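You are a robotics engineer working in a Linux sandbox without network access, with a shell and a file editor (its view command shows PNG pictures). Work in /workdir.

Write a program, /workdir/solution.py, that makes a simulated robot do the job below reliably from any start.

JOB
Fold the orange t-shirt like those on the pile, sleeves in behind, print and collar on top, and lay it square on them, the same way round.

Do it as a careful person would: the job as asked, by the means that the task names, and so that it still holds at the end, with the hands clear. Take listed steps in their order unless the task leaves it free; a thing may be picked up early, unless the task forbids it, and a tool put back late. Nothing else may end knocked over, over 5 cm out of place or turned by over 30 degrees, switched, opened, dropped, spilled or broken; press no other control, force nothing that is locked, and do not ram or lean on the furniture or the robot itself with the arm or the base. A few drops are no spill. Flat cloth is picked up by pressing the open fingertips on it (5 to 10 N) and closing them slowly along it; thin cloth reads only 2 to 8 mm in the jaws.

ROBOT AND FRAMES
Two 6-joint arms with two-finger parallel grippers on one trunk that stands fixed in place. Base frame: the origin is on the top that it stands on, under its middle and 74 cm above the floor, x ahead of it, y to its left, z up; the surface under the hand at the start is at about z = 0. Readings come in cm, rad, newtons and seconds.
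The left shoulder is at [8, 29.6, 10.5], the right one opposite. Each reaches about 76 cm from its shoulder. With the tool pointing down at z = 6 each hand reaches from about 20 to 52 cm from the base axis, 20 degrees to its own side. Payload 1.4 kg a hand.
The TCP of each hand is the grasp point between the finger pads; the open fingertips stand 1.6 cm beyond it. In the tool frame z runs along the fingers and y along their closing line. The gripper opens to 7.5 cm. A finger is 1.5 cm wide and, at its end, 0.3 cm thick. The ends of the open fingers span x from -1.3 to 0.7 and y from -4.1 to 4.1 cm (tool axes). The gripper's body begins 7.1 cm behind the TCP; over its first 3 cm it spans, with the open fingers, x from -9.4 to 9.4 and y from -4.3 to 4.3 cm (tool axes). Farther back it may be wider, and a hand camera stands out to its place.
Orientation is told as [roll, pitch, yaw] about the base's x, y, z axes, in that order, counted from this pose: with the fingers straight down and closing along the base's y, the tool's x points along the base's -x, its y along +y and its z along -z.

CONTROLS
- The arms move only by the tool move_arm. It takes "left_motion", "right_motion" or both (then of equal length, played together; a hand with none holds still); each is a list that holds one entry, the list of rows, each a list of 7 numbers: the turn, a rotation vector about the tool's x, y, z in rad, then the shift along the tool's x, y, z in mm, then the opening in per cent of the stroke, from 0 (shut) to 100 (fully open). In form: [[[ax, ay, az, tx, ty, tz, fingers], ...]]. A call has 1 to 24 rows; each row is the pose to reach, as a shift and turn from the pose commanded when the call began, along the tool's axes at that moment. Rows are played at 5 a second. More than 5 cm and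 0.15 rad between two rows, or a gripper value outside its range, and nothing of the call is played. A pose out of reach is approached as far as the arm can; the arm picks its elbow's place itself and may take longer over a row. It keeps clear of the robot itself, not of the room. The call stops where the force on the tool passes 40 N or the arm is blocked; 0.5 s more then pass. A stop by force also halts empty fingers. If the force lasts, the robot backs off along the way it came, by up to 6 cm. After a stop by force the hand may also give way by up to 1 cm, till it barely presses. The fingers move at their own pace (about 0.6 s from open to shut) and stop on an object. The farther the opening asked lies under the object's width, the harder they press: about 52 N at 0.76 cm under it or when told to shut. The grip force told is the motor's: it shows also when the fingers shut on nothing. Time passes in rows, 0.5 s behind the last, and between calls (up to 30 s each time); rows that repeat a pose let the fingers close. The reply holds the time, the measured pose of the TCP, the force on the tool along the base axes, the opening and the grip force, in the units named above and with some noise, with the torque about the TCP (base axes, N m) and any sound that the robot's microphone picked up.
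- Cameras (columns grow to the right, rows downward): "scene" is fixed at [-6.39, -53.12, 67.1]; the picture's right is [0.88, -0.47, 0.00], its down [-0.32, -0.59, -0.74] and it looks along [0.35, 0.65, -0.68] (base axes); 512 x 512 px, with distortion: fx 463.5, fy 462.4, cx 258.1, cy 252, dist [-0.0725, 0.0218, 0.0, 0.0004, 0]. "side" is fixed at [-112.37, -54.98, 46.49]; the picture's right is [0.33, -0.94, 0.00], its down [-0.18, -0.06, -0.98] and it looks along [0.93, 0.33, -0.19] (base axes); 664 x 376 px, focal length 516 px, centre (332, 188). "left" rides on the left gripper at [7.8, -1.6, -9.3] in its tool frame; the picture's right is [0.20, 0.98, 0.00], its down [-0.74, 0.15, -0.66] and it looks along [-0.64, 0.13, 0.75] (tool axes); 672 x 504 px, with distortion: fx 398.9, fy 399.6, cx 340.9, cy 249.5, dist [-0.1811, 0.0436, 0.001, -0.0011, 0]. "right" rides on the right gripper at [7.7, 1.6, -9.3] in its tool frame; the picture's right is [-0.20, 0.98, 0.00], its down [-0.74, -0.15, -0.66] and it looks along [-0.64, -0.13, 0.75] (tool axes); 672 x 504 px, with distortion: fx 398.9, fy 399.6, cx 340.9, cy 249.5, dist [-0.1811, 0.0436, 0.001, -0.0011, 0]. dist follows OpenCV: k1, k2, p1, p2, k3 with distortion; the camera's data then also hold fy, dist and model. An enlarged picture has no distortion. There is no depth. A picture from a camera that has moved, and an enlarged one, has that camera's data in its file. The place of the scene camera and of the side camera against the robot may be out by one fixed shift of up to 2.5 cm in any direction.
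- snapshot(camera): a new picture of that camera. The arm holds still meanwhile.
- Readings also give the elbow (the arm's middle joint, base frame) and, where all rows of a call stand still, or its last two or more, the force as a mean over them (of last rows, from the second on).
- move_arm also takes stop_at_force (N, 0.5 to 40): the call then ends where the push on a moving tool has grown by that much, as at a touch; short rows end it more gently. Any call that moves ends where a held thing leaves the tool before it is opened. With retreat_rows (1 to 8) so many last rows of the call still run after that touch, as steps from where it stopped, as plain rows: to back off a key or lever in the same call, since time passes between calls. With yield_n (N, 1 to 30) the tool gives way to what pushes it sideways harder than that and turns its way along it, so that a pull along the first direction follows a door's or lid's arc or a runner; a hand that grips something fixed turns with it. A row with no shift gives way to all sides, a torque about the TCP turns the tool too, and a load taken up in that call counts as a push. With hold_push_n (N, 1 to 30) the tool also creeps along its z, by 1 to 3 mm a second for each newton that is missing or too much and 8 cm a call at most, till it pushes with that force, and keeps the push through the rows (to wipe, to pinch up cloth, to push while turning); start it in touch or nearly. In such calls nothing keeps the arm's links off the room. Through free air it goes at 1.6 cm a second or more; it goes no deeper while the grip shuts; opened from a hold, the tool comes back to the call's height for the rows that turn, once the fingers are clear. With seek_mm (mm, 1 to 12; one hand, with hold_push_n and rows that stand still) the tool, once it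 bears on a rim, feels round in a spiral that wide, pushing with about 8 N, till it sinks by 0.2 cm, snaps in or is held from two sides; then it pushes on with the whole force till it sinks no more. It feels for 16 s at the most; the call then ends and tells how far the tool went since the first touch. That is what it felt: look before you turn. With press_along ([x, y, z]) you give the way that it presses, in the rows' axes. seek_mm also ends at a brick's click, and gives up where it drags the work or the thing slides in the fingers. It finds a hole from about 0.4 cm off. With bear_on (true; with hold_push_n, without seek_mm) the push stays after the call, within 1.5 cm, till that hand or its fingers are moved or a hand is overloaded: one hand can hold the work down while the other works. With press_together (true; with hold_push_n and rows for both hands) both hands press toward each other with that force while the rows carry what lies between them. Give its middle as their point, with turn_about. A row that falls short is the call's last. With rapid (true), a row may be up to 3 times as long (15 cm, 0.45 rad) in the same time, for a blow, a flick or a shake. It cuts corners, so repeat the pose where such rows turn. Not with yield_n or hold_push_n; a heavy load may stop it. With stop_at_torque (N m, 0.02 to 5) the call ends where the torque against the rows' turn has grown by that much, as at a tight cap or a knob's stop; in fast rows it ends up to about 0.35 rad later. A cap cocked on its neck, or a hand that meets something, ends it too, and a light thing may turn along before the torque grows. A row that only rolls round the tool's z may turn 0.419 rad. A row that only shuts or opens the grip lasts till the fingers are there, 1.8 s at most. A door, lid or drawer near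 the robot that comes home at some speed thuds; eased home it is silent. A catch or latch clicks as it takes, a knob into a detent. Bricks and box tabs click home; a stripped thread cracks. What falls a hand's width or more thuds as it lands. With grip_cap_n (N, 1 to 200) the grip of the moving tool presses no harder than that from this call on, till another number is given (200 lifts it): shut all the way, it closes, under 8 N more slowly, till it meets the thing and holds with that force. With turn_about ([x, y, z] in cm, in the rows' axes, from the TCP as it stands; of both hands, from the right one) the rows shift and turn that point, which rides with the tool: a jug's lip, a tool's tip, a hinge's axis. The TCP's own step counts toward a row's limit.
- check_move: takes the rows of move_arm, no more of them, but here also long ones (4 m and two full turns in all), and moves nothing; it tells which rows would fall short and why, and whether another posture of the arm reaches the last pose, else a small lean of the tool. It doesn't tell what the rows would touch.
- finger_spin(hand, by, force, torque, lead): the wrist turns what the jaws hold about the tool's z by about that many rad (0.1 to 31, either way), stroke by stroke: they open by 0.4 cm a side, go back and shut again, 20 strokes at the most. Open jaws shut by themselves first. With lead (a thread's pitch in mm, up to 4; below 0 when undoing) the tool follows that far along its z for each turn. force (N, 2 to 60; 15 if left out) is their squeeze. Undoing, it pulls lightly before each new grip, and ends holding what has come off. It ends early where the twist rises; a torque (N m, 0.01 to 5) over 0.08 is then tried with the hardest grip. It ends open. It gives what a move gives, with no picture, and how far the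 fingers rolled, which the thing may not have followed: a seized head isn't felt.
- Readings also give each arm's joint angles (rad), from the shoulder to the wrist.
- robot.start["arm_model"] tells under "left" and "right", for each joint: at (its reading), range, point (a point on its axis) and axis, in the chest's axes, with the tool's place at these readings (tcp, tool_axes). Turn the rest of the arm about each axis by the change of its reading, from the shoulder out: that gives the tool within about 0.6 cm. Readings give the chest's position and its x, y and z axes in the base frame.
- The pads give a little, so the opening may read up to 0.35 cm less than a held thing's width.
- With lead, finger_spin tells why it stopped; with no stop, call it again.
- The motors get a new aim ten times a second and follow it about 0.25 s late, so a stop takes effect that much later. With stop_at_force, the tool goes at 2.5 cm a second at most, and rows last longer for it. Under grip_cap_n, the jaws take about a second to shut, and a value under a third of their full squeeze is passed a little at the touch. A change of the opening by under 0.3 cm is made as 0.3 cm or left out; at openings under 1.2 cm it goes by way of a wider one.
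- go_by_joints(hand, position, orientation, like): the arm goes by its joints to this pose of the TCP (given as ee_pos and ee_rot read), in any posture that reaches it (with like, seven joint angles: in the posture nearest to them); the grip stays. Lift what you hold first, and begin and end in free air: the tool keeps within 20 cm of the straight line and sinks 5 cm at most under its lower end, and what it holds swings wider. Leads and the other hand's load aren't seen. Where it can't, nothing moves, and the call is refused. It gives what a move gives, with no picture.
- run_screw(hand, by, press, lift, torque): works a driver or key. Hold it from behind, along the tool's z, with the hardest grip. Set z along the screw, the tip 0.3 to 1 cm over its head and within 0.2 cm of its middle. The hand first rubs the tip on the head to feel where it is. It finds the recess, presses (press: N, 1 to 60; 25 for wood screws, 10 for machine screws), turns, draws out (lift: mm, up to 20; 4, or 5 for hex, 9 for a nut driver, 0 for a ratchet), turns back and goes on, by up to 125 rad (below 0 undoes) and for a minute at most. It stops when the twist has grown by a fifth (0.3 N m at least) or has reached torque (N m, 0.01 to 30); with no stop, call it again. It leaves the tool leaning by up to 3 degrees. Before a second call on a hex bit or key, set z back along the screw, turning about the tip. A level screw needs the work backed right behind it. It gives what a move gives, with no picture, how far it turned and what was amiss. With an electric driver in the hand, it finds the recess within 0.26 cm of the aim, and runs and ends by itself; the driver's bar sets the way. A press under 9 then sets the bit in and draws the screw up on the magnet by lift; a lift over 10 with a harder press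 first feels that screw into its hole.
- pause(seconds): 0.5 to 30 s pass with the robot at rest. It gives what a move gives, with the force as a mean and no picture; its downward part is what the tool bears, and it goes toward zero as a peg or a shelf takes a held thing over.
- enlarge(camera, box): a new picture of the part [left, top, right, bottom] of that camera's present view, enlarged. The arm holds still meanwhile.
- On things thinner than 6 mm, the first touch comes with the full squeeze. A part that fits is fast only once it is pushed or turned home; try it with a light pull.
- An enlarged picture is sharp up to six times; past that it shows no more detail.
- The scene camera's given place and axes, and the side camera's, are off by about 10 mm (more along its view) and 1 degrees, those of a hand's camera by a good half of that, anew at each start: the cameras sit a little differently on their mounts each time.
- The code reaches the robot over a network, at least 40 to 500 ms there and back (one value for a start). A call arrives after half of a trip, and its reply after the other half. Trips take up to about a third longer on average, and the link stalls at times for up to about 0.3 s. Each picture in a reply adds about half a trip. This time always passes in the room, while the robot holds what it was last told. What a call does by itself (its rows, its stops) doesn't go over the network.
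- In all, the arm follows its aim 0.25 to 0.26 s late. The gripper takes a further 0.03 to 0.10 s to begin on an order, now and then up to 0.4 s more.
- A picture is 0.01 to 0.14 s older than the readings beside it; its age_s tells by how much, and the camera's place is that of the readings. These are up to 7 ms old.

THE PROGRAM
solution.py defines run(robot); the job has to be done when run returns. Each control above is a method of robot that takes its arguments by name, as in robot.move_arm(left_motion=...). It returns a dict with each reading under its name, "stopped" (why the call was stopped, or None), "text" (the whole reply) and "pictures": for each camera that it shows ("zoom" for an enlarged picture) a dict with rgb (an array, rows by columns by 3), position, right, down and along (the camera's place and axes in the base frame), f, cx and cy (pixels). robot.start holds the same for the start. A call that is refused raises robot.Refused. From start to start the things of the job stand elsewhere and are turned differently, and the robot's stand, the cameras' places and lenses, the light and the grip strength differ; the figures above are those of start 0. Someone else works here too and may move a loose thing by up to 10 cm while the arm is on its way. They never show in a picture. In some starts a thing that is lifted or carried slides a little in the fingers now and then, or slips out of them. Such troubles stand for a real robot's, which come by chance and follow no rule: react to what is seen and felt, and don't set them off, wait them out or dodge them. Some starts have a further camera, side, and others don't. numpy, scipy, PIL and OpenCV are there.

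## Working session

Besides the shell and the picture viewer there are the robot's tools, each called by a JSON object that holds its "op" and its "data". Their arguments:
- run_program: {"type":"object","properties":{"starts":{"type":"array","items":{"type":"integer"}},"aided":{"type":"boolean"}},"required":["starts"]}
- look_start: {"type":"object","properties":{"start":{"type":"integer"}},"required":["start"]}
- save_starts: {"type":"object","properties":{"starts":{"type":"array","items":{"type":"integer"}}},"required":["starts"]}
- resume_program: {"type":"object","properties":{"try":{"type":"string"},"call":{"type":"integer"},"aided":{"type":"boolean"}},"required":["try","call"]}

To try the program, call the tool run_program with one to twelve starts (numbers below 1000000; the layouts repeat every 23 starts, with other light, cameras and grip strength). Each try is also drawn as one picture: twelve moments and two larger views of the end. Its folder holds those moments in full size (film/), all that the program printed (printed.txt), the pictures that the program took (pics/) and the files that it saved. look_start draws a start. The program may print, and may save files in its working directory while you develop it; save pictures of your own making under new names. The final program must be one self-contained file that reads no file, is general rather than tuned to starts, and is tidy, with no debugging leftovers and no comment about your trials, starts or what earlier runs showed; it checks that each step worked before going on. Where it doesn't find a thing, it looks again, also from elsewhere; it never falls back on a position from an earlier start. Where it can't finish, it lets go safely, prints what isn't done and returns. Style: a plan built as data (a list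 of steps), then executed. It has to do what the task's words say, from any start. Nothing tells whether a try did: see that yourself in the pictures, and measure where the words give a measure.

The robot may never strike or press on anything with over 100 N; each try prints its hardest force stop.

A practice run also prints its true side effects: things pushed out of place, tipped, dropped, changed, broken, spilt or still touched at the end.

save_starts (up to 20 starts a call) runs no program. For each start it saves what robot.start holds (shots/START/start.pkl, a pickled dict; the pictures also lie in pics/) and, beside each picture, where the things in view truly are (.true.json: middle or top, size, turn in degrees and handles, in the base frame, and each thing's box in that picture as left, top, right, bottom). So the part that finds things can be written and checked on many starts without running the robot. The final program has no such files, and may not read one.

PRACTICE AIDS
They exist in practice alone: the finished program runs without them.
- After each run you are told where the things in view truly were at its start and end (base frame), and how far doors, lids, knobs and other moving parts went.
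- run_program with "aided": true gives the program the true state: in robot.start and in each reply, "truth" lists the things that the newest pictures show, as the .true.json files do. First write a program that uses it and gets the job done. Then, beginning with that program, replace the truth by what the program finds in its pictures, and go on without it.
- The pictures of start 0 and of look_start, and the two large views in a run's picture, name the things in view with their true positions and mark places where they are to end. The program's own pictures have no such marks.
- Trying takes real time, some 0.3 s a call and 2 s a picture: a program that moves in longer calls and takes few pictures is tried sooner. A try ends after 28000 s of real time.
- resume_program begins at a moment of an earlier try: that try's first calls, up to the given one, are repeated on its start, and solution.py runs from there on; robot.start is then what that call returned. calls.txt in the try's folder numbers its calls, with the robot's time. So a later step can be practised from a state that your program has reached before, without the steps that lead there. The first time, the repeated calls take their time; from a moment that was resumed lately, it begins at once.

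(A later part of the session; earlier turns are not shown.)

```bash
cd /workdir && wc -l src/p*.py && cat src/pb_plan.py
```

```text
   174 src/p1_body.py
   289 src/p2_motion.py
   121 src/p3_pictures.py
   135 src/p4_survey.py
   396 src/p5_eyes.py
   199 src/p6_shape.py
   249 src/p7_grip.py
   127 src/p8_moves.py
   108 src/p9_places.py
   285 src/pa_steps.py
    67 src/pb_plan.py
  2150 total


# ---------------------------------------------------------------- the plan

Step = collections.namedtuple("Step", "name propose check tries")
PLAN = [
    Step("spread the shirt on its face and fold one side in", spread, is_half_open, 80),
    Step("fold its other side in", fold_side, is_strip, 4),
    Step("fold its collar over onto its hem", fold_in_half, is_packet, 6),
    Step("lay it on the pile", deliver, is_stacked, 6),
    Step("set it square on the pile", square_up, is_square, 4),
]
MOST_MOVES = 150


def holds(job, step):
    form = step.check(job)
    if form:
        job.form, job.shape = form, form.shape
    return bool(form)


def steps_done(job, plan, before):
    """How many steps of the plan the shirt now shows to be done."""
    done = before
    while done < len(plan) and holds(job, plan[done]):
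        done += 1
    while 0 < done <= before and not holds(job, plan[done - 1]):
        done -= 1
    return done


def execute(job, plan):
    """Work through the plan, yielding how many of its steps are done.

    After each move the shirt is looked at, twice if work seems undone, and the work goes on from the last step
    whose outcome holds. A step that makes no headway sends it back to the beginning."""
    done = tries = 0
    for _ in range(MOST_MOVES):
        before = done
        if tries < plan[done].tries and job.attempt(plan[done].propose(job)):
            done = steps_done(job, plan, before)
            if done < before:
                job.look(job.shirt.rim[::25])
                done = steps_done(job, plan, before)
        elif done:
            done, job.laid = 0, 99
        else:
            raise Failure("no move is left to try")
        tries = tries + 1 if done == before else 0
        yield done
        if done == len(plan):
            return
    raise Failure("too many moves did not work")


def run(robot):
    job, done = Job(robot), 0
    try:
        job.explore()
        for done in execute(job, PLAN):
            pass
        print("The shirt is folded and lies square on the pile.")
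    except (Failure, robot.Refused) as failure:
        with contextlib.suppress(Failure, robot.Refused):
            let_go(job.arms, job.free_place)
        print(f"Stopped, as {failure}. Not done: {'; '.join(step.name for step in PLAN[done:])}.")
```

```bash
cd /workdir && cat src/pa_steps.py
```

```text
# ---------------------------------------------------------------- the steps
# A step proposes moves, the best first. Each is given as its sets of grips, the points that the
# shirt should cover after it, and what is known of the job once it has been made.

class Job:
    """The robot, and what is known of the room and the shirt."""

    def __init__(self, robot):
        self.room = Room()
        self.arms = Arms(robot, self.room)
        self.eyes = Eyes(robot, self.arms)
        self.random = np.random.default_rng(0)
        self.free_place, self.last_held = np.array([25.0, 0.0]), np.array([[25.0, 0.0]])
        self.shirt = self.form = self.shape = self.width = self.places = self.hands = self.packet = None
        self.untangled, self.laid, self.side_on_top, self.height, self.balked = 0, 0, False, 0.4, []

    def explore(self):
        middle = survey(self.arms, self.eyes)
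        self.find_pile_again()
        self.width = self.room.pile.size[0] - 1.5
        places = sorted(((*place, hands) for hands in (HANDS, HANDS[::-1]) for place in placements(
            lambda shape: spread_cost(self.room, shape, self.width, hands), self.random)), key=lambda place: place[0])
        self.places, self.hands = [place for place in places if place[0] < places[0][0] + 16.0], places[0][2]
        self.free_place = places[0][1].on_table([-3, LENGTH / 2])
        self.look(ring(middle, 16.0))

    def find_pile_again(self, beside=None):
        pile = self.room.pile
        for margin in (0.0, 14.0):
            views = self.eyes.close_ups(Pile(pile.centre, pile.collar, pile.size + margin, pile.top))
            found = find_pile(views, Grid(pile.centre, 30, 0.25), pile.top, beside)
            if found:
                self.room.pile = found
                return

    def look(self, expected):
        """See how the shirt lies: where it is expected, else anywhere on the table, else on the pile."""
        for points in () if self.packet else (expected, ring(self.free_place, 36.0)):
            with contextlib.suppress(Failure):
                self.shirt = self.eyes.outline(points, self.height)
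                return
        pile = self.room.pile
        shift = self.shape.origin - square_on(pile, self.packet.size).origin if self.packet else np.zeros(2)
        stack = Pile(pile.centre + shift / 2, pile.collar, pile.size + np.abs(pile.axes @ shift) + 1.0, pile.top + 1.3)
        self.shirt = Outline(self.eyes.close_ups(stack), Grid(stack.centre, 32, 0.25), None, stack.top)

    def has_balked_at(self, move):
        return any(sum(np.linalg.norm(grip.point - point) < 3.0 for point in self.balked) > 1
                   for grip in move.grips.values())

    def attempt(self, proposals):
        """Make the first move that is possible and look at the outcome; tell whether there was one."""
        for options, covered, known in proposals:
            move = possible(self.room, options)
            if not move or self.has_balked_at(move):
                continue
            try:
                self.last_held = perform(self.arms, move)
                vars(self).update(known, balked=[])
            except NoWay:
                continue
            except Failure as failure:
                print(f"A move had to be broken off: {failure}.")
                self.balked = self.balked[-6:] + [grip.point for grip in move.grips.values()]
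                with contextlib.suppress(Failure):
                    let_go(self.arms, self.free_place)
                covered = self.shirt.rim[::25]
            self.look(covered)
            return True
        return False


def string_out(job):
    """Draw the shirt out by one of its ends."""
    shirt, room = job.shirt, job.room
    ends = sorted((point for _, point in shirt.corners()[:7]),
                  key=lambda point: job.random.normal() - np.linalg.norm(point - shirt.centre)
                  - 0.3 * np.linalg.norm(point - job.last_held, axis=1).min())
    height = room.pile.top if shirt.height > room.pile.top else 0.0
    for end in room.pile.centre + job.random.uniform(-5.0, 5.0, (3, 2)) @ room.pile.axes if height else ends:
        for hand in sorted(HANDS, key=lambda hand: room.strain(hand, end)):
            def cost(goal):
                return (lay_out_cost(room, goal, [hand], 0.0, 48.0)
                        + pair_awkwardness(room, goal.on_table([[2, 0], [-3, 0]]), goal.on_table([[-49, 4], [-49, -4]])))

            for _, goal in placements(cost, job.random, count=2):
                yield lay_out({hand: end_grip(shirt, end, height)}, goal, [45.0]), goal.on_table(box(18, -52, 4)[:, ::-1])


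def stretch(job):
    """Lay the shirt out by two points of its rim that lie far apart, so that what hung down can be taken next.

    That leads to its sleeves' ends and then to a diagonal, whose sleeve should be in the hand that suits the work place."""
    room, shirt = job.room, job.shirt
    corners = [(angle, point, np.linalg.norm(point - job.last_held, axis=1).min() < 8.0) for angle, point in shirt.corners()[:7]]
    choices, short = [], 20.0 < np.linalg.norm(np.ptp(job.last_held, axis=0)) < 48.0
    for first, second in itertools.permutations(corners, 2):
        ends, span = dict(zip(job.hands, (first[1], second[1]))), np.linalg.norm(first[1] - second[1])
        if span > 22 and room.awkwardness(ends["left"][None], ends["right"][None]) < 40:
            choices.append((span + 4.0 * (min(first[0], 1.3) + min(second[0], 1.3)) + 1.5 * job.random.normal()
                            + second[2] * (-15.0 if first[2] else 4.0) - 18.0 * short * (first[2] or second[2]), span, ends))
    for _, span, ends in sorted(choices, key=lambda choice: -choice[0])[:6]:
        span = np.clip(span + 3.0, 42.0, 51.0)

        def cost(goal):
            far = (goal.on_table([[-1, sign * span / 2], [-31, sign * 12]]) for sign in (-1, 1))
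            return lay_out_cost(room, goal, job.hands, span, 35.0) + 0.7 * room.awkwardness(**dict(zip(job.hands, far)))

        for _, goal in placements(cost, job.random, count=2):
            yield (lay_out({hand: end_grip(shirt, end) for hand, end in ends.items()}, goal, [34.5, 34.5], span, 56.0),
                   goal.on_table(box(52, -38, 4)[:, ::-1]))


def lay_by_side(job, side):
    """Lay the shirt out at a work place by the hem and the shoulder of one side, which folds that side in.

    The side falls onto the shirt's upper face if the shirt is turned over on the way."""
    for grips, on_line in fold_line_grips(job.shirt, side, job.width):
        for _, goal, hands in sorted(job.places, key=lambda place: place[0] + 3.0 * (place[1].sense == side.sense)):
            line = Placement(goal.on_table([job.width / 2, FOLD_LINE_MIDDLE]), goal.collar, goal.sense)
            yield (lay_out(dict(zip(hands, grips)), line, FOLD_LINE_DROPS, FOLD_LINE_SPAN, 44.5 if on_line else 49.0),
                   goal.on_table(half_open(job.width)), {"side_on_top": on_line and goal.sense != side.sense})


def fetch(job, pair):
    """Draw the shirt over the table till the hands can take it at a point of its hem and one of its shoulder."""
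    room, shirt = job.room, job.shirt
    shape = Placement(shirt.centre, 0.0, 1)
    rim = [point for _, point in shirt.corners()[:4]]
    while len(rim) < 9:
        rim.append(shirt.rim[np.linalg.norm(shirt.rim[:, None] - rim, axis=-1).min(1).argmax()])
    handles = np.array([[*shape.on_shirt(point), *shape.axes @ shirt.inward(point)] for point in rim])

    def cost(goal):
        ends = [goal.on_table(shape.on_shirt(point) + 2.0 * heading(np.arange(3) * 2.1)) for point in pair]
        return (np.min([room.awkwardness(**dict(zip(hands, ends))) for hands in {place[2] for place in job.places}], 0)
                + room.overlap(goal.on_table(handles[:, :2])))

    for held, goal in drags(room, shape, handles, cost, job.random, 0.3):
        if cost(goal) < 0.5 * cost(shape):
            yield drag(shape, held, goal), goal.on_table(1.1 * handles[:, :2])


UNTANGLING = [string_out] * 2 + [stretch] * 7


def spread(job):
    """Untangle the shirt till one of its sides lies open, and lay it out by that."""
    if job.packet:
        job.packet = None
        job.look(ring(job.room.pile.centre, 24.0))
    loose = {"height": 0.4, "side_on_top": False}
    if job.shirt.height > job.room.pile.top:
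        yield from ((*proposal, {**loose, "laid": 0, "untangled": 1}) for proposal in string_out(job))
        return
    least = np.interp(job.laid, range(6), [0.58, 0.72, 0.8, 0.85, 0.88, 1.0])
    sides = [(score, side) for score, side in open_sides(job.shirt) if score > least]
    for _, side in sides:
        for options, covered, known in lay_by_side(job, side):
            yield options, covered, {**loose, **known, "laid": job.laid + 1, "untangled": 0}
    for score, side in sides:
        if score > 0.68:
            for proposal in fetch(job, [grip.point for grip in next(fold_line_grips(job.shirt, side, job.width))[0]]):
                yield *proposal, {**loose, "laid": job.laid + 0.5}
    first = job.untangled if job.shirt.area > 550 or job.untangled < 3 else 0
    for index in (first % len(UNTANGLING), 2 * (UNTANGLING[first % len(UNTANGLING)] is string_out)):
        for proposal in UNTANGLING[index](job):
            yield *proposal, {**loose, "laid": 0, "untangled": index + 1}


def here_or_elsewhere(job, next_move, easy, covered, handles, cost, care):
    """The next move where the cloth lies, or first a slide by two of some handles to where it comes more easily."""
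    room, form, handles = job.room, job.form, np.array(handles, float)
    handles[:, :2] = [form.shape.on_shirt(job.shirt.nearest(point)) for point in form.shape.on_table(handles[:, :2])]

    def effort(place):
        move = possible(room, next_move(Form(place, form.size, place.on_table(form.shape.on_shirt(np.array(form.handles)))))[0])
        return move.cost if move else np.inf

    def way(place, other):
        return np.linalg.norm(place.on_table(handles[:, :2]) - other.on_table(handles[:, :2]), axis=-1).mean(-1)

    def overlap(place):
        return room.overlap(place.on_table(covered))

    least, target = effort(form.shape) - 0.6, None
    for _, place in placements(lambda place: cost(place) + overlap(place) + 0.25 * way(place, form.shape), job.random, form.shape, 24):
        if least < easy:
            break
        value = effort(place) + 0.1 * overlap(place)
        if value < least:
            least, target = value, place
    if target:
        for pair, goal in drags(room, form.shape, handles, lambda goal: 3.0 * way(goal, target) + overlap(goal), job.random, care):
            if way(goal, target) < 0.85 * way(form.shape, target):
                yield drag(form.shape, pair, goal), goal.on_table(covered + 0.15 * (covered - covered.mean(0))), {"shape": goal}
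    yield next_move(form)


def fold_side(job):
    def fold(form):
        lines = job.width / 2 + 0.6 * (job.width / 2 - form.size)
        return side_fold(form.shape, lines, form.handles), form.shape.on_table(box(25, -2, 49)), {"laid": 0}

    handles = [[job.width / 2, 4, -1, 0], [job.width / 2, 39, -1, 0], [0, 0, 0, 1], [-11, 0, 0, 1],
               [-16.5, 12, 1, 0], [-9, 45.5, 0.4, -1], [-19, 40.5, 0.5, -0.9]]
    return here_or_elsewhere(job, fold, 2.6, half_open(job.width), handles,
                             lambda goal: pair_awkwardness(job.room, *free_tracks(goal, job.width)), 2.0)


def fold_in_half(job):
    width, length = job.form.size

    def fold(strip):
        packet = folded(strip.shape, length)
        return (half_fold(strip.shape, length, strip.handles), packet.on_table(box(27, -3, 27)),
                {"shape": packet, "height": 1.3, "untangled": 0})

    handles = [[sign * width / 2, up, -sign, 0] for up in (4, length - 7) for sign in (-1, 1)]
    return here_or_elsewhere(job, fold, 2.0, box(width, 0, length), handles, lambda goal: strip_cost(job.room, goal, width), 1.0)


def deliver(job):
    packet, size = job.form.shape, job.form.size
    job.find_pile_again(as_pile(packet, size, 2.0))
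    pile = job.room.pile
    handles = [[sign * size[0] / 2, up, -sign, way] for up, way in ((0, 1), (PACKET_HOLD, 0)) for sign in (-1, 1)]
    for shortfall in (0.0, 3.0, 6.0):
        goal, slant = landing(pile, size, shortfall * unit(job.free_place - pile.centre))

        def carry(form):
            return delivery(form.shape, form.handles, goal, slant, pile.top), None, {"packet": job.form, "shape": goal}

        yield from here_or_elsewhere(job, carry, 3.0, box(size[0], 0, size[1]), handles,
                                     lambda place: packet_cost(job.room, place, size[0]), 1.0)


def square_up(job):
    """Pull the packet by the one point of its rim that brings all its corners nearest to the pile's."""
    packet, size, pile = job.form.shape, job.form.size, job.room.pile
    goal, middle, gyration = square_on(pile, size), np.array([0, size[1] / 2]), 0.4 * size.mean()
    wanted = np.r_[goal.on_table(middle) - packet.on_table(middle), gyration * wrap(goal.collar - packet.collar)]
    pulls = []
    for out, up, *inward in NUDGE_HANDLES:
        handle = size * [out, up]
        lever = (handle - middle) @ packet.axes / gyration
        effect = np.array([[1, 0], [0, 1], [-lever[1], lever[0]]])
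        ways = heading(bearing(-np.array(inward) @ packet.axes) + np.array([-0.6, 0.6])).T
        shares, left_over = optimize.nnls(effect @ ways, wanted)
        pulls.append((left_over, np.r_[handle, inward], effect @ ways @ shares))
    for left_over, handle, motion in sorted(pulls, key=lambda pull: pull[0]):
        if left_over < 0.8 * np.linalg.norm(wanted):
            collar = packet.collar + motion[2] / gyration
            moved = Placement(packet.on_table(middle) + motion[:2] - middle[1] * heading(collar), collar, packet.sense)
            yield drag(packet, handle[None], moved, pile.top), None, {"shape": moved}


NUDGE_HANDLES = [(sign * out, up, -sign * across, along) for sign in (-1, 1) for out, up, across, along in (
    (0.0, 0.0, 0, 1), (0.25, 0.0, 0, 1), (0.48, 0.02, 1, 1), (0.5, 0.3, 1, 0), (0.5, 0.5, 1, 0), (0.5, 0.8, 1, -0.3))]


def is_half_open(job):
    return as_half_open(job.shirt, job.width) if job.side_on_top else None


def is_strip(job):
    return as_strip(job.shirt, job.shape, job.width)


def is_packet(job):
    return None if job.shirt.height > job.room.pile.top else as_packet(job.shirt, job.shape, job.room.pile.size + [0.5, 0.9])


def is_stacked(job):
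    return as_stacked(job.shirt, job.shape, job.packet, job.room.pile) if job.packet else None


def is_square(job):
    form, pile = is_stacked(job), job.room.pile
    if not form:
        return None
    misses = form.handles - square_on(pile, form.size).on_table(CORNERS * form.size)
    return form if np.abs(misses @ pile.axes.T).max() < 1.8 else None
```

```bash
cd /workdir && cat src/p7_grip.py src/p8_moves.py
```

```text
# ---------------------------------------------------------------- handling cloth

def stop(place, height, turn=0.0, lean=(0.0, 0.0), give=0.3, speed=15.0):
    """A point on the fingertips' path.

    The tool has turned about the vertical by `turn` and its fingers lean by the level vector `lean`.
    The hands may stray by about `give` cm together, and they get there at `speed` cm/s."""
    return np.array([*place[:2], height, turn, *lean, give, speed])


def upright(axes):
    """The tool's axes with the fingers swung straight down."""
    swing = unit(np.cross(axes[:, 2], -UP) + 1e-9) * np.arccos(np.clip(-axes[2, 2], -1, 1))
    return Rotation.from_rotvec(swing).as_matrix() @ axes


class Route:
    """Joint angles that take one or both hands along paths of stops, clear of the room and each other."""

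    def __init__(self, room, paths, starts, axes):
        self.room, self.hands, self.axes = room, list(paths), axes
        stops = np.stack([[stop(tip[:2], tip[2])] + list(paths[hand])
                          for hand in paths for tip in tip_of(hand, starts[hand])[:1]], 1)
        steps = np.diff(stops, axis=0)
        counts = np.maximum(np.linalg.norm(steps[..., :3], axis=-1) / 6, np.abs(steps[..., 3]) / 0.3).max(1).astype(int) + 1
        stages = np.array([start + step * (index + 1) / count
                           for start, step, count in zip(stops, steps, counts) for index in range(count)])
        self.aims, self.speeds = stages[..., :3], np.repeat(stops[1:, 0, 7], counts)
        self.give = np.minimum(stages[:, 0, 6:7], [99.0, 99.0, 1.5])
        leans = Rotation.from_rotvec(np.cross(at_height(stages[..., 4:6], 0.0), UP).reshape(-1, 3)).as_matrix()
        self.wishes = leans.reshape(len(stages), -1, 3, 3) @ spin(2, stages[..., 3]) @ [axes[hand] for hand in paths]
        first = np.array([starts[hand] for hand in paths])
        yaws = np.unwrap(bearing(np.concatenate([stops[:1], stages])[..., :2] - [ARM_BASE[hand] for hand in paths]), axis=0)
        joints = np.tile(first, (len(stages), 1, 1))
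        joints[..., 0] += yaws[1:] - yaws[0]
        joints[..., 5] = np.clip(joints[..., 5] + yaws[1:] - yaws[0] - stages[..., 3], -1.9, 1.9)
        joints = self.improve(first, joints)
        self.ways = {hand: joints[:, index] for index, hand in enumerate(paths)}
        position, _, leeway = self.measure(joints)
        ends = np.array([pose_of(hand, way[-1])[1] for hand, way in self.ways.items()])
        twists = Rotation.from_matrix(np.swapaxes(self.wishes[-1], 1, 2) @ ends).as_rotvec()[:, 2]
        self.cost = (self.misfits(joints) ** 2).sum(-1).mean() / 10 + 0.45 * (twists ** 2).sum() / self.give[-1, 0]
        halfway = self.measure(joints - np.diff(joints, axis=0, prepend=first[None]) / 2)[2]
        self.possible = leeway.min() > -0.8 and halfway.min() > -1.3 and np.abs(position).max() < 3.5

    def measure(self, joints):
        """For each stage: the misses in position and in turn, both weighted, and the leeways in cm."""
        tips, balls, turn, leeway = [], [], [], []
        for index, hand in enumerate(self.hands):
            own = joints[..., index, :]
            tip, axes = tip_of(hand, own)
            tips.append(tip)
            balls.append(balls_of(hand, own, 1.0))
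            turn += [3.0 * (axes - self.wishes[:, index])[..., 1], 2.0 * (axes - self.wishes[:, index])[..., 2]]
            leeway += [self.room.leeway(balls[-1]),
                       50 * (np.minimum(own - JOINT_LOW[hand], JOINT_HIGH[hand] - own) - 0.07)]
        misses = [tip - self.aims[:, index] for index, tip in enumerate(tips)]
        position = [miss / self.give for miss in misses]
        if len(tips) == 2:
            span = np.linalg.norm(self.aims[:, 0] - self.aims[:, 1], axis=-1)
            position += [(misses[0] - misses[1]) / self.give,
                         (np.linalg.norm(tips[0] - tips[1], axis=-1) - span)[..., None] / 0.2]
            leeway += [gaps(own, RADII, other, RADII) - 2.0 for own, other in (balls, balls[::-1])]
        return [np.concatenate(part, -1) for part in (position, turn, leeway)]

    def misfits(self, joints):
        position, turn, leeway = self.measure(joints)
        return np.concatenate([position, turn, 2.0 * soft_excess(0.7 - leeway, 0.6)], -1)

    def improve(self, first, joints):
        """Damped Gauss-Newton steps on the misfits and on the joints' motion from stage to stage."""
        count, size = len(joints), first.size
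        probes = 1e-4 * np.eye(size + 1, size, -1).reshape(-1, 1, *first.shape)
        weights = np.tile(4.0 * TRAVEL_WEIGHTS, len(first))
        motion = np.kron(np.eye(count) - np.eye(count, k=-1), np.diag(weights))
        for damping in np.geomspace(10, 300, 28):
            misfits = self.misfits(joints + probes)
            slopes = np.swapaxes(misfits[1:] - misfits[0], 0, 1) / 1e-4
            moved = (np.diff(joints, axis=0, prepend=first[None]).reshape(count, size) * weights).ravel()
            matrix = linalg.block_diag(*(slopes @ np.swapaxes(slopes, 1, 2) + damping * np.eye(size)))
            step = np.linalg.solve(matrix + motion.T @ motion, (slopes @ misfits[0][..., None]).ravel() + moved @ motion)
            step = step.reshape(joints.shape)
            joints = joints - step / np.maximum(np.abs(step).max(-1, keepdims=True) * np.sqrt(damping), 1)
        return joints


class Grip:
    """A pinch at the cloth's edge that takes in `bite` cm of it, the path to take it along, and the way to leave it."""

    def __init__(self, edge, inward, path=(), away=(0.0, 0.0), bite=2.8, slack=0.3, opening=4.0, height=0.0, tilt=0.0, advance=0.35):
        self.inward, self.path, self.away = unit(inward), path, np.array(away)
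        self.slack, self.opening, self.height, self.tilt = slack, opening, height, tilt
        self.advance = advance * opening * (height < 1.0)
        self.point, self.widest = edge + (bite - opening / 2) * self.inward, None

    def postures(self, hand, room, half_turn):
        """Ways to set both fingertips down, as joint angles high, low, down and shut, with their costs."""
        turns, leans = (values.ravel() for values in np.meshgrid(np.linspace(-1, 1, 5), np.radians(np.arange(-48, 49, 4))))
        yaws = bearing(self.inward) + turns * self.slack + (half_turn - 0.5) * np.pi
        axes = (spin(2, yaws) @ spin(0, (1 - 2 * half_turn) * self.tilt) @ spin(1, leans) @ TOOL_DOWN)[:, None]
        tips = at_height(self.point + np.outer([0, 0, self.advance], self.inward), self.height + np.array([4.0, 0, 0]))
        joints, slack = joints_for(hand, tips - FINGER_BEYOND * axes[..., 2], axes)
        fingers = self.point + np.outer([-0.5, 0.5], self.opening * self.inward)
        good = (slack.min(1) > 0.07) & (self.height > 1.0 or room.clearance(fingers).min() > 1.5)
        joints = np.clip([[2.2, -1.2, 0], *np.eye(3)] @ joints[good], JOINT_LOW[hand] + 0.07, JOINT_HIGH[hand] - 0.07)
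        crowding = room.crowding(balls_of(hand, joints[:, ::2], self.opening)).max(-1, initial=0)
        path = np.array([stop(self.point, 0.0)] + self.path)
        yaws = np.unwrap(bearing(path[:, :2] - ARM_BASE[hand]))
        rolls = joints[:, 2, 5:] + yaws - yaws[0] - path[:, 3]
        cost = (2.0 * leans[good] ** 2 + 0.4 * turns[good] ** 2 + 1.5 * crowding
                + (0.05 * rolls ** 2 + 2.0 * np.maximum(np.abs(rolls) - 1.6, 0) ** 2).max(1, initial=0))
        best = [index for index in np.argsort(cost) if crowding[index] < 0.8][:50]
        return joints[best], cost[best]


def pinch_choices(room, grips):
    """For grips given by hand, the best postures for each way round of the tools, as (cost, postures by hand)."""
    for pair in itertools.product(*([grip.postures(hand, room, half) for half in (0, 1)] for hand, grip in grips.items())):
        ways, costs = zip(*pair)
        cost = costs[0]
        if len(grips) == 2:
            first, second = (balls_of(hand, way[:, ::2], grips[hand].opening) for hand, way in zip(grips, ways))
            crowding = arms_crowding(first[:, None], second[None], 4.0).max(-1, initial=0)
            cost = np.where(crowding < 4.0, costs[0][:, None] + costs[1] + 0.15 * crowding, np.inf)
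        if np.isfinite(cost).any():
            picks = np.unravel_index(cost.argmin(), cost.shape)
            yield cost.min(), {hand: way[pick] for hand, way, pick in zip(grips, ways, picks)}


class Move:
    """The best way to take one of several sets of grips, each given by hand, along their paths."""

    def __init__(self, room, options, tries=5):
        choices = sorted(((cost, postures, grips) for grips in options for cost, postures in pinch_choices(room, grips)),
                         key=lambda choice: choice[0])
        self.cost = np.inf
        for cost, postures, grips in choices[:tries]:
            if cost > (self.cost + choices[0][0]) / 2 - 0.15:
                break
            route = Route(room, {hand: grip.path for hand, grip in grips.items()},
                          {hand: way[3] + (way[1] - way[2]) / 2 for hand, way in postures.items()},
                          {hand: upright(pose_of(hand, way[3])[1]) for hand, way in postures.items()})
            if route.possible and cost + route.cost < self.cost:
                self.cost, self.grips, self.postures, self.route = cost + route.cost, grips, postures, route
        if not np.isfinite(self.cost):
            raise Failure("the arms do not reach or have no room for the move")


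def possible(room, options):
    """The move for some sets of grips, if there is one."""
    try:
        return Move(room, options)
    except Failure:
        return None


PINCH_FORCE, EMPTY_WIDTH, TAUT_LAG = 4.0, 0.11, 3.0


def pinch(arms, move):
    """Press the open fingertips on the cloth, close them slowly along it and lift them a little."""
    grips, ways = move.grips, move.postures

    def pressing(hand, joints, force):
        return joints + push_offset(hand, joints, -force * UP)

    arms.travel({hand: ways[hand][0] if hand in grips else
                 arms.parking(hand, balls_of(other, np.concatenate([ways[other], move.route.ways[other]])), RADII + 4.0)
                 for hand, other in OTHER.items()}, {hand: grip.opening for hand, grip in grips.items()})
    arms.play({hand: [way[1]] for hand, way in ways.items()})
    arms.trim(grips)
    arms.play({hand: [way[2], pressing(hand, way[2], PINCH_FORCE)] for hand, way in ways.items()}, 8.0)
    for rows in (7, 3, 3):
        with contextlib.suppress(Slip):
            arms.play({hand: [pressing(hand, way[3], PINCH_FORCE + 2)] for hand, way in ways.items()},
                      openings=dict.fromkeys(grips, 0.0), rows=rows)
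            break
    arms.play({hand: [way[3], way[3] + (way[1] - way[2]) / 2] for hand, way in ways.items()})
    if min(arms.width(hand) for hand in grips) < EMPTY_WIDTH:
        raise Failure("a pinch took no cloth")


def go_along(arms, paths, axes):
    """Take hands along paths from where they are, with their turns counted from some axes."""
    route = Route(arms.room, paths, arms.joints, axes)
    arms.play(route.ways, route.speeds)


def go_taut(arms, move, widest):
    """Go to the paths' second stops, part the hands till the cloth holds them back, and go on at that span."""
    paths = np.array([grip.path for grip in move.grips.values()])
    middle, axes = paths[..., :3].mean(0), move.route.axes

    def apart(pose):
        return np.linalg.norm(pose("left")[0] - pose("right")[0])

    def go(stops, spans):
        paths[:, stops, :3] = middle[stops] + np.reshape(spans, (-1, 1)) / 2 * unit(paths[:, stops, :3] - middle[stops])
        go_along(arms, dict(zip(move.grips, paths[:, stops])), axes)

    span = min(apart(arms.pose) + 5.0, widest)
    go([0, 1], [span - 4.0, span])
    axes = {hand: spin(2, paths[0, 1, 3]) @ axes[hand] for hand in axes}
    paths[..., 3] = 0.0
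    while span < widest and span - apart(arms.measured) < TAUT_LAG:
        span = min(apart(arms.measured) + TAUT_LAG + 2.0, widest)
        go([1], span)
    go(slice(2, None), apart(arms.measured) + np.r_[np.full(paths.shape[1] - 4, 1.0), 0.3, -0.3])


def release(arms, ways):
    """Open the fingers a little and draw them out of the cloth: backward, along a level way for each hand, and then up."""
    with contextlib.suppress(Failure):
        arms.play({}, openings=dict.fromkeys(ways, 2.5))
    paths = {}
    for hand, way in ways.items():
        tip, axes = arms.pose(hand)
        out = tip + 4.0 * unit(at_height(3.0 * way, 0.0) - axes[:, 2])
        paths[hand] = [stop(place, place[2], give=give, speed=12) for place, give in ((out, 0.5), (out + 5 * UP, 2.0))]
    with contextlib.suppress(Failure):
        go_along(arms, paths, {hand: arms.pose(hand)[1] for hand in ways})


def perform(arms, move):
    """Make a move, and tell where the hands let go."""
    pinch(arms, move)
    widest = next(iter(move.grips.values())).widest
    if widest:
        go_taut(arms, move, widest)
    else:
        arms.play(move.route.ways, move.route.speeds)
    places = np.array([arms.measured(hand)[0][:2] for hand in move.grips])
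    release(arms, {hand: grip.away for hand, grip in move.grips.items()})
    return places


def let_go(arms, place):
    """Lower whatever is held up onto a free place of the table, and take the hands off it."""
    tips = {hand: arms.pose(hand)[0] for hand in HANDS if arms.opening[hand] < STROKE - 0.5}
    if any(tip[2] > 10 and EMPTY_WIDTH < arms.width(hand) < 2.0 for hand, tip in tips.items()):
        middle, paths = np.mean(list(tips.values()), 0), {}
        for hand, tip in tips.items():
            goal = at_height(place, 0.0) + 13.0 * unit(tip - middle + 1e-6 * UP)
            paths[hand] = [stop(goal, tip[2], give=4), stop(goal, 8.0, give=4)]
        go_along(arms, paths, {hand: upright(arms.pose(hand)[1]) for hand in tips})
    if tips:
        release(arms, dict.fromkeys(tips, np.zeros(2)))


# ---------------------------------------------------------------- the moves of folding
# Each gives sets of grips to choose from. The side that is folded first is the one at positive "out".

BITE = 2.8
FOLD_LINE_MIDDLE, FOLD_LINE_SPAN, FOLD_LINE_DROPS = 22.3, 40.5, (26.0, 36.5)


def either_way(grips):
    return [dict(zip(hands, grips)) for hands in (HANDS, HANDS[::-1])]


def end_grip(shirt, end, height=0.0):
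    return Grip(end, shirt.inward(end), bite=3.2, slack=0.8, opening=4.5, height=height)


def fold_line_grips(shirt, side, width):
    """Pairs of grips at the hem and the shoulder of a side, each with whether both lie on its fold line."""
    corner, (out, up) = side_ends(shirt, side)[0], side.axes

    def ridge(edge, inward):
        return Grip(shirt.nearest(edge) + 2.5 * inward, -out, bite=2.0, slack=0.5, advance=0.02)

    shoulder = ridge(side.on_table([width / 2 + 0.2, 45.0]), -up)
    hem = [corner - distance * out for distance in (HEM_CORNER[0] + 0.8 - width / 2, 13.0)]
    if all(np.linalg.norm(shirt.nearest(point) - point) < 0.6 + 0.2 * np.linalg.norm(point - corner) for point in hem):
        yield (ridge(hem[0], up), shoulder), True
    yield (Grip(corner, shirt.inward(corner) + up, bite=3.0, slack=0.7), shoulder), False


def lay_out(grips, goal, drops, span=0.0, widest=None):
    """Hang cloth up by one or two grips, given by hand, and lay it down toward a line.

    Under each grip it hangs down by one of the drops; two hands draw it taut, to the widest span at most."""
    points, top = [grip.point for grip in grips.values()], max(drops)
    turn = wrap(goal.collar - bearing(points[-1] - points[0])) if span else 0.0
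    grips = {hand: copy.copy(grip) for hand, grip in grips.items()}
    for grip, up, drop in zip(grips.values(), (-span / 2, span / 2), drops):
        grip.widest = widest
        grip.path = [stop(grip.point, 12 + 6 * grip.height, give=3, speed=18)] + [
            stop(goal.on_table([out, up]), z, turn, lean * goal.axes[0], give, speed) for out, z, lean, give, speed in (
                (6 - drop, top + 7, 0, 5, 25), (-5.5 - drop, top + 3.5, -0.2, 2.0, 15),
                (-2 - min(drop, 0.68 * top), 0.68 * top, -0.3, 1.5, 18),
                (-4.5, 9, -0.5, 1.0, 20), (-1.2, 4, -0.7, 1.0, 13), (-1.2, 1.5, -0.8, 0.7, 12))]
    return [grips]


def folding(edge, inward, start, goal, land, splay=np.zeros(2)):
    """The grip that folds cloth over: the part in the air hangs straight down, and the pinch ends as its mirror image."""
    back, top = unit(start - goal), (np.linalg.norm(start - goal) + land) / 2
    turn, behind = -2 * wrap(bearing(inward) - bearing(-back)), inward - 2 * (inward @ back) * back
    return Grip(edge, inward, [stop(start, 2.5, speed=10),
                               stop(start - 0.85 * top * back, 0.85 * top, 0.35 * turn, splay, 0.9, 16),
                               stop(start - 1.15 * top * back, 0.85 * top, 0.65 * turn, splay + 0.2 * behind, 0.5, 12),
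                               stop(goal, land, turn, splay + 0.45 * behind, 0.3, 12)], -behind)


def side_fold(shape, folds, corners):
    """Take the hem corner and the sleeve's end of the side that is still out, draw it smooth and fold it in."""
    def grip(corner, smooth, shift, slant, aside):
        held = mirrored(smooth) + [0, aside] + BITE * heading(slant)
        return folding(corner + aside * shape.axes[1], heading(slant) @ shape.axes,
                       shape.on_table(held), shape.on_table(mirrored(held) + shift), 1.3)

    hems = [grip(corners[0], HEM_CORNER - [0.3, -0.3], [-0.9 - 2 * folds[0], -0.4], slant, 3.0 * (0.8 - slant))
            for slant in (0.15, 0.7)]
    sleeves = [grip(corners[1], SLEEVE_END - [1.0, 0.7], [-1.7 - 2 * folds[1], 0.6], slant, 0.0) for slant in (0.1, -0.6)]
    return [option for grips in itertools.product(hems, sleeves) for option in either_way(grips)]


def half_fold(strip, length, corners):
    """Take a strip's shoulders and lay them on its hem."""
    def grip(corner, sign, slant):
        way = -np.array([sign * np.sin(slant), np.cos(slant)])
        edge = strip.on_shirt(corner) + 3.0 * (0.8 - slant) * np.array([-0.92 * sign, 0.4])
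        held = edge + BITE * way
        return folding(strip.on_table(edge), way @ strip.axes, strip.on_table(held),
                       strip.on_table([held[0] + 0.5 * sign, length - held[1] - 2.1]), 2.0, -0.4 * sign * strip.axes[0])

    choices = [[grip(corner, sign, slant) for slant in (0.2, 0.75)] for corner, sign in zip(corners, (-1, 1))]
    return [option for grips in itertools.product(*choices) for option in either_way(grips)]


def folded(strip, length=LENGTH):
    """The axes of the packet that a strip becomes: from the middle of its fold, out to its left."""
    return Placement(strip.on_table([0, length / 2]), strip.collar + np.pi, -1)


def drag(shape, handles, goal, height=0.0):
    """Slide flat cloth to another place by handles: points of its rim, with the way into the cloth."""
    turn, grips = wrap(goal.collar - shape.collar), []
    middle, bite = handles[:, :2].mean(0), 4.2 if height else BITE
    for handle in handles:
        inward, path = unit(handle[2:]), []
        for share, z in ((0.15, 1.8), (0.55, 2.0), (0.95, 1.8), (1.0, 0.6)):
            between = Placement((1 - share) * shape.on_table(middle) + share * goal.on_table(middle),
                                shape.collar + share * turn, shape.sense)
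            path.append(stop(between.on_table(handle[:2] + (1.5 if height else 2.2) * inward - middle), height + z, share * turn, speed=10))
        grips.append(Grip(shape.on_table(handle[:2]), inward @ shape.axes, path, -inward @ goal.axes, bite, 0.5, bite + 1.2, height))
    return either_way(grips)


def hanging(point, slant):
    """For a packet that hangs at a slant: how far it reaches under a grip, and the way in which it is laid down."""
    way = np.array([-np.sin(slant), np.cos(slant)])
    return point @ way + abs(way[0]) * (abs(point[0]) + 1.5), way


def delivery(packet, corners, goal, slant, top):
    """Take all layers of a packet near its open corners, hang it up and lay it down from its fold on."""
    turn, grips = wrap(goal.collar - packet.collar), {}
    for hand, corner in zip(HANDS, corners):
        inward = unit(np.array([-SIDE[hand], -0.2]))
        held, splay = packet.on_shirt(corner) + 3.0 * inward, -0.4 * SIDE[hand]
        (out, hang), (drop, way) = held, hanging(held, slant)
        path = [stop(packet.on_table([out, share * hang]), z, 0, [splay, lean] @ packet.axes, give, 12)
                for share, z, lean, give in ((0.9, 0.4 * hang, 0, 1), (0.6, 0.85 * hang, 0.2, 2), (0.4, hang + 5, 0.3, 4))]
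        halfway = Placement((packet.on_table([0, 0.4 * hang]) + goal.origin) / 2, packet.collar + (turn - slant) / 2, packet.sense)
        path.append(stop(halfway.on_table([out, 0]), top + hang + 4, (turn - slant) / 2, [splay, 0.3] @ halfway.axes, 6, 16))
        path += [stop(goal.on_table(held - back * way), top + z, turn - share * slant,
                      [splay - share * slant, 0.3 * share] @ goal.axes, give, speed)
                 for back, z, share, give, speed in (
                     (drop, drop + 3, 1.0, 2, 16), (drop - 2.5, drop - 1, 1.0, 0.6, 7), (0.45 * drop, 0.65 * drop, 0.6, 0.6, 10),
                     (0.15 * drop, 0.35 * drop, 0.2, 0.6, 10), (0.0, 3.0, 0.0, 0.6, 8), (0.3, 1.2, 0.0, 0.6, 8))]
        grips[hand] = Grip(corner, inward @ packet.axes, path, -inward @ goal.axes, 3.8, 0.3, 5.2, 0.3, 0.12)
    return [grips]
```

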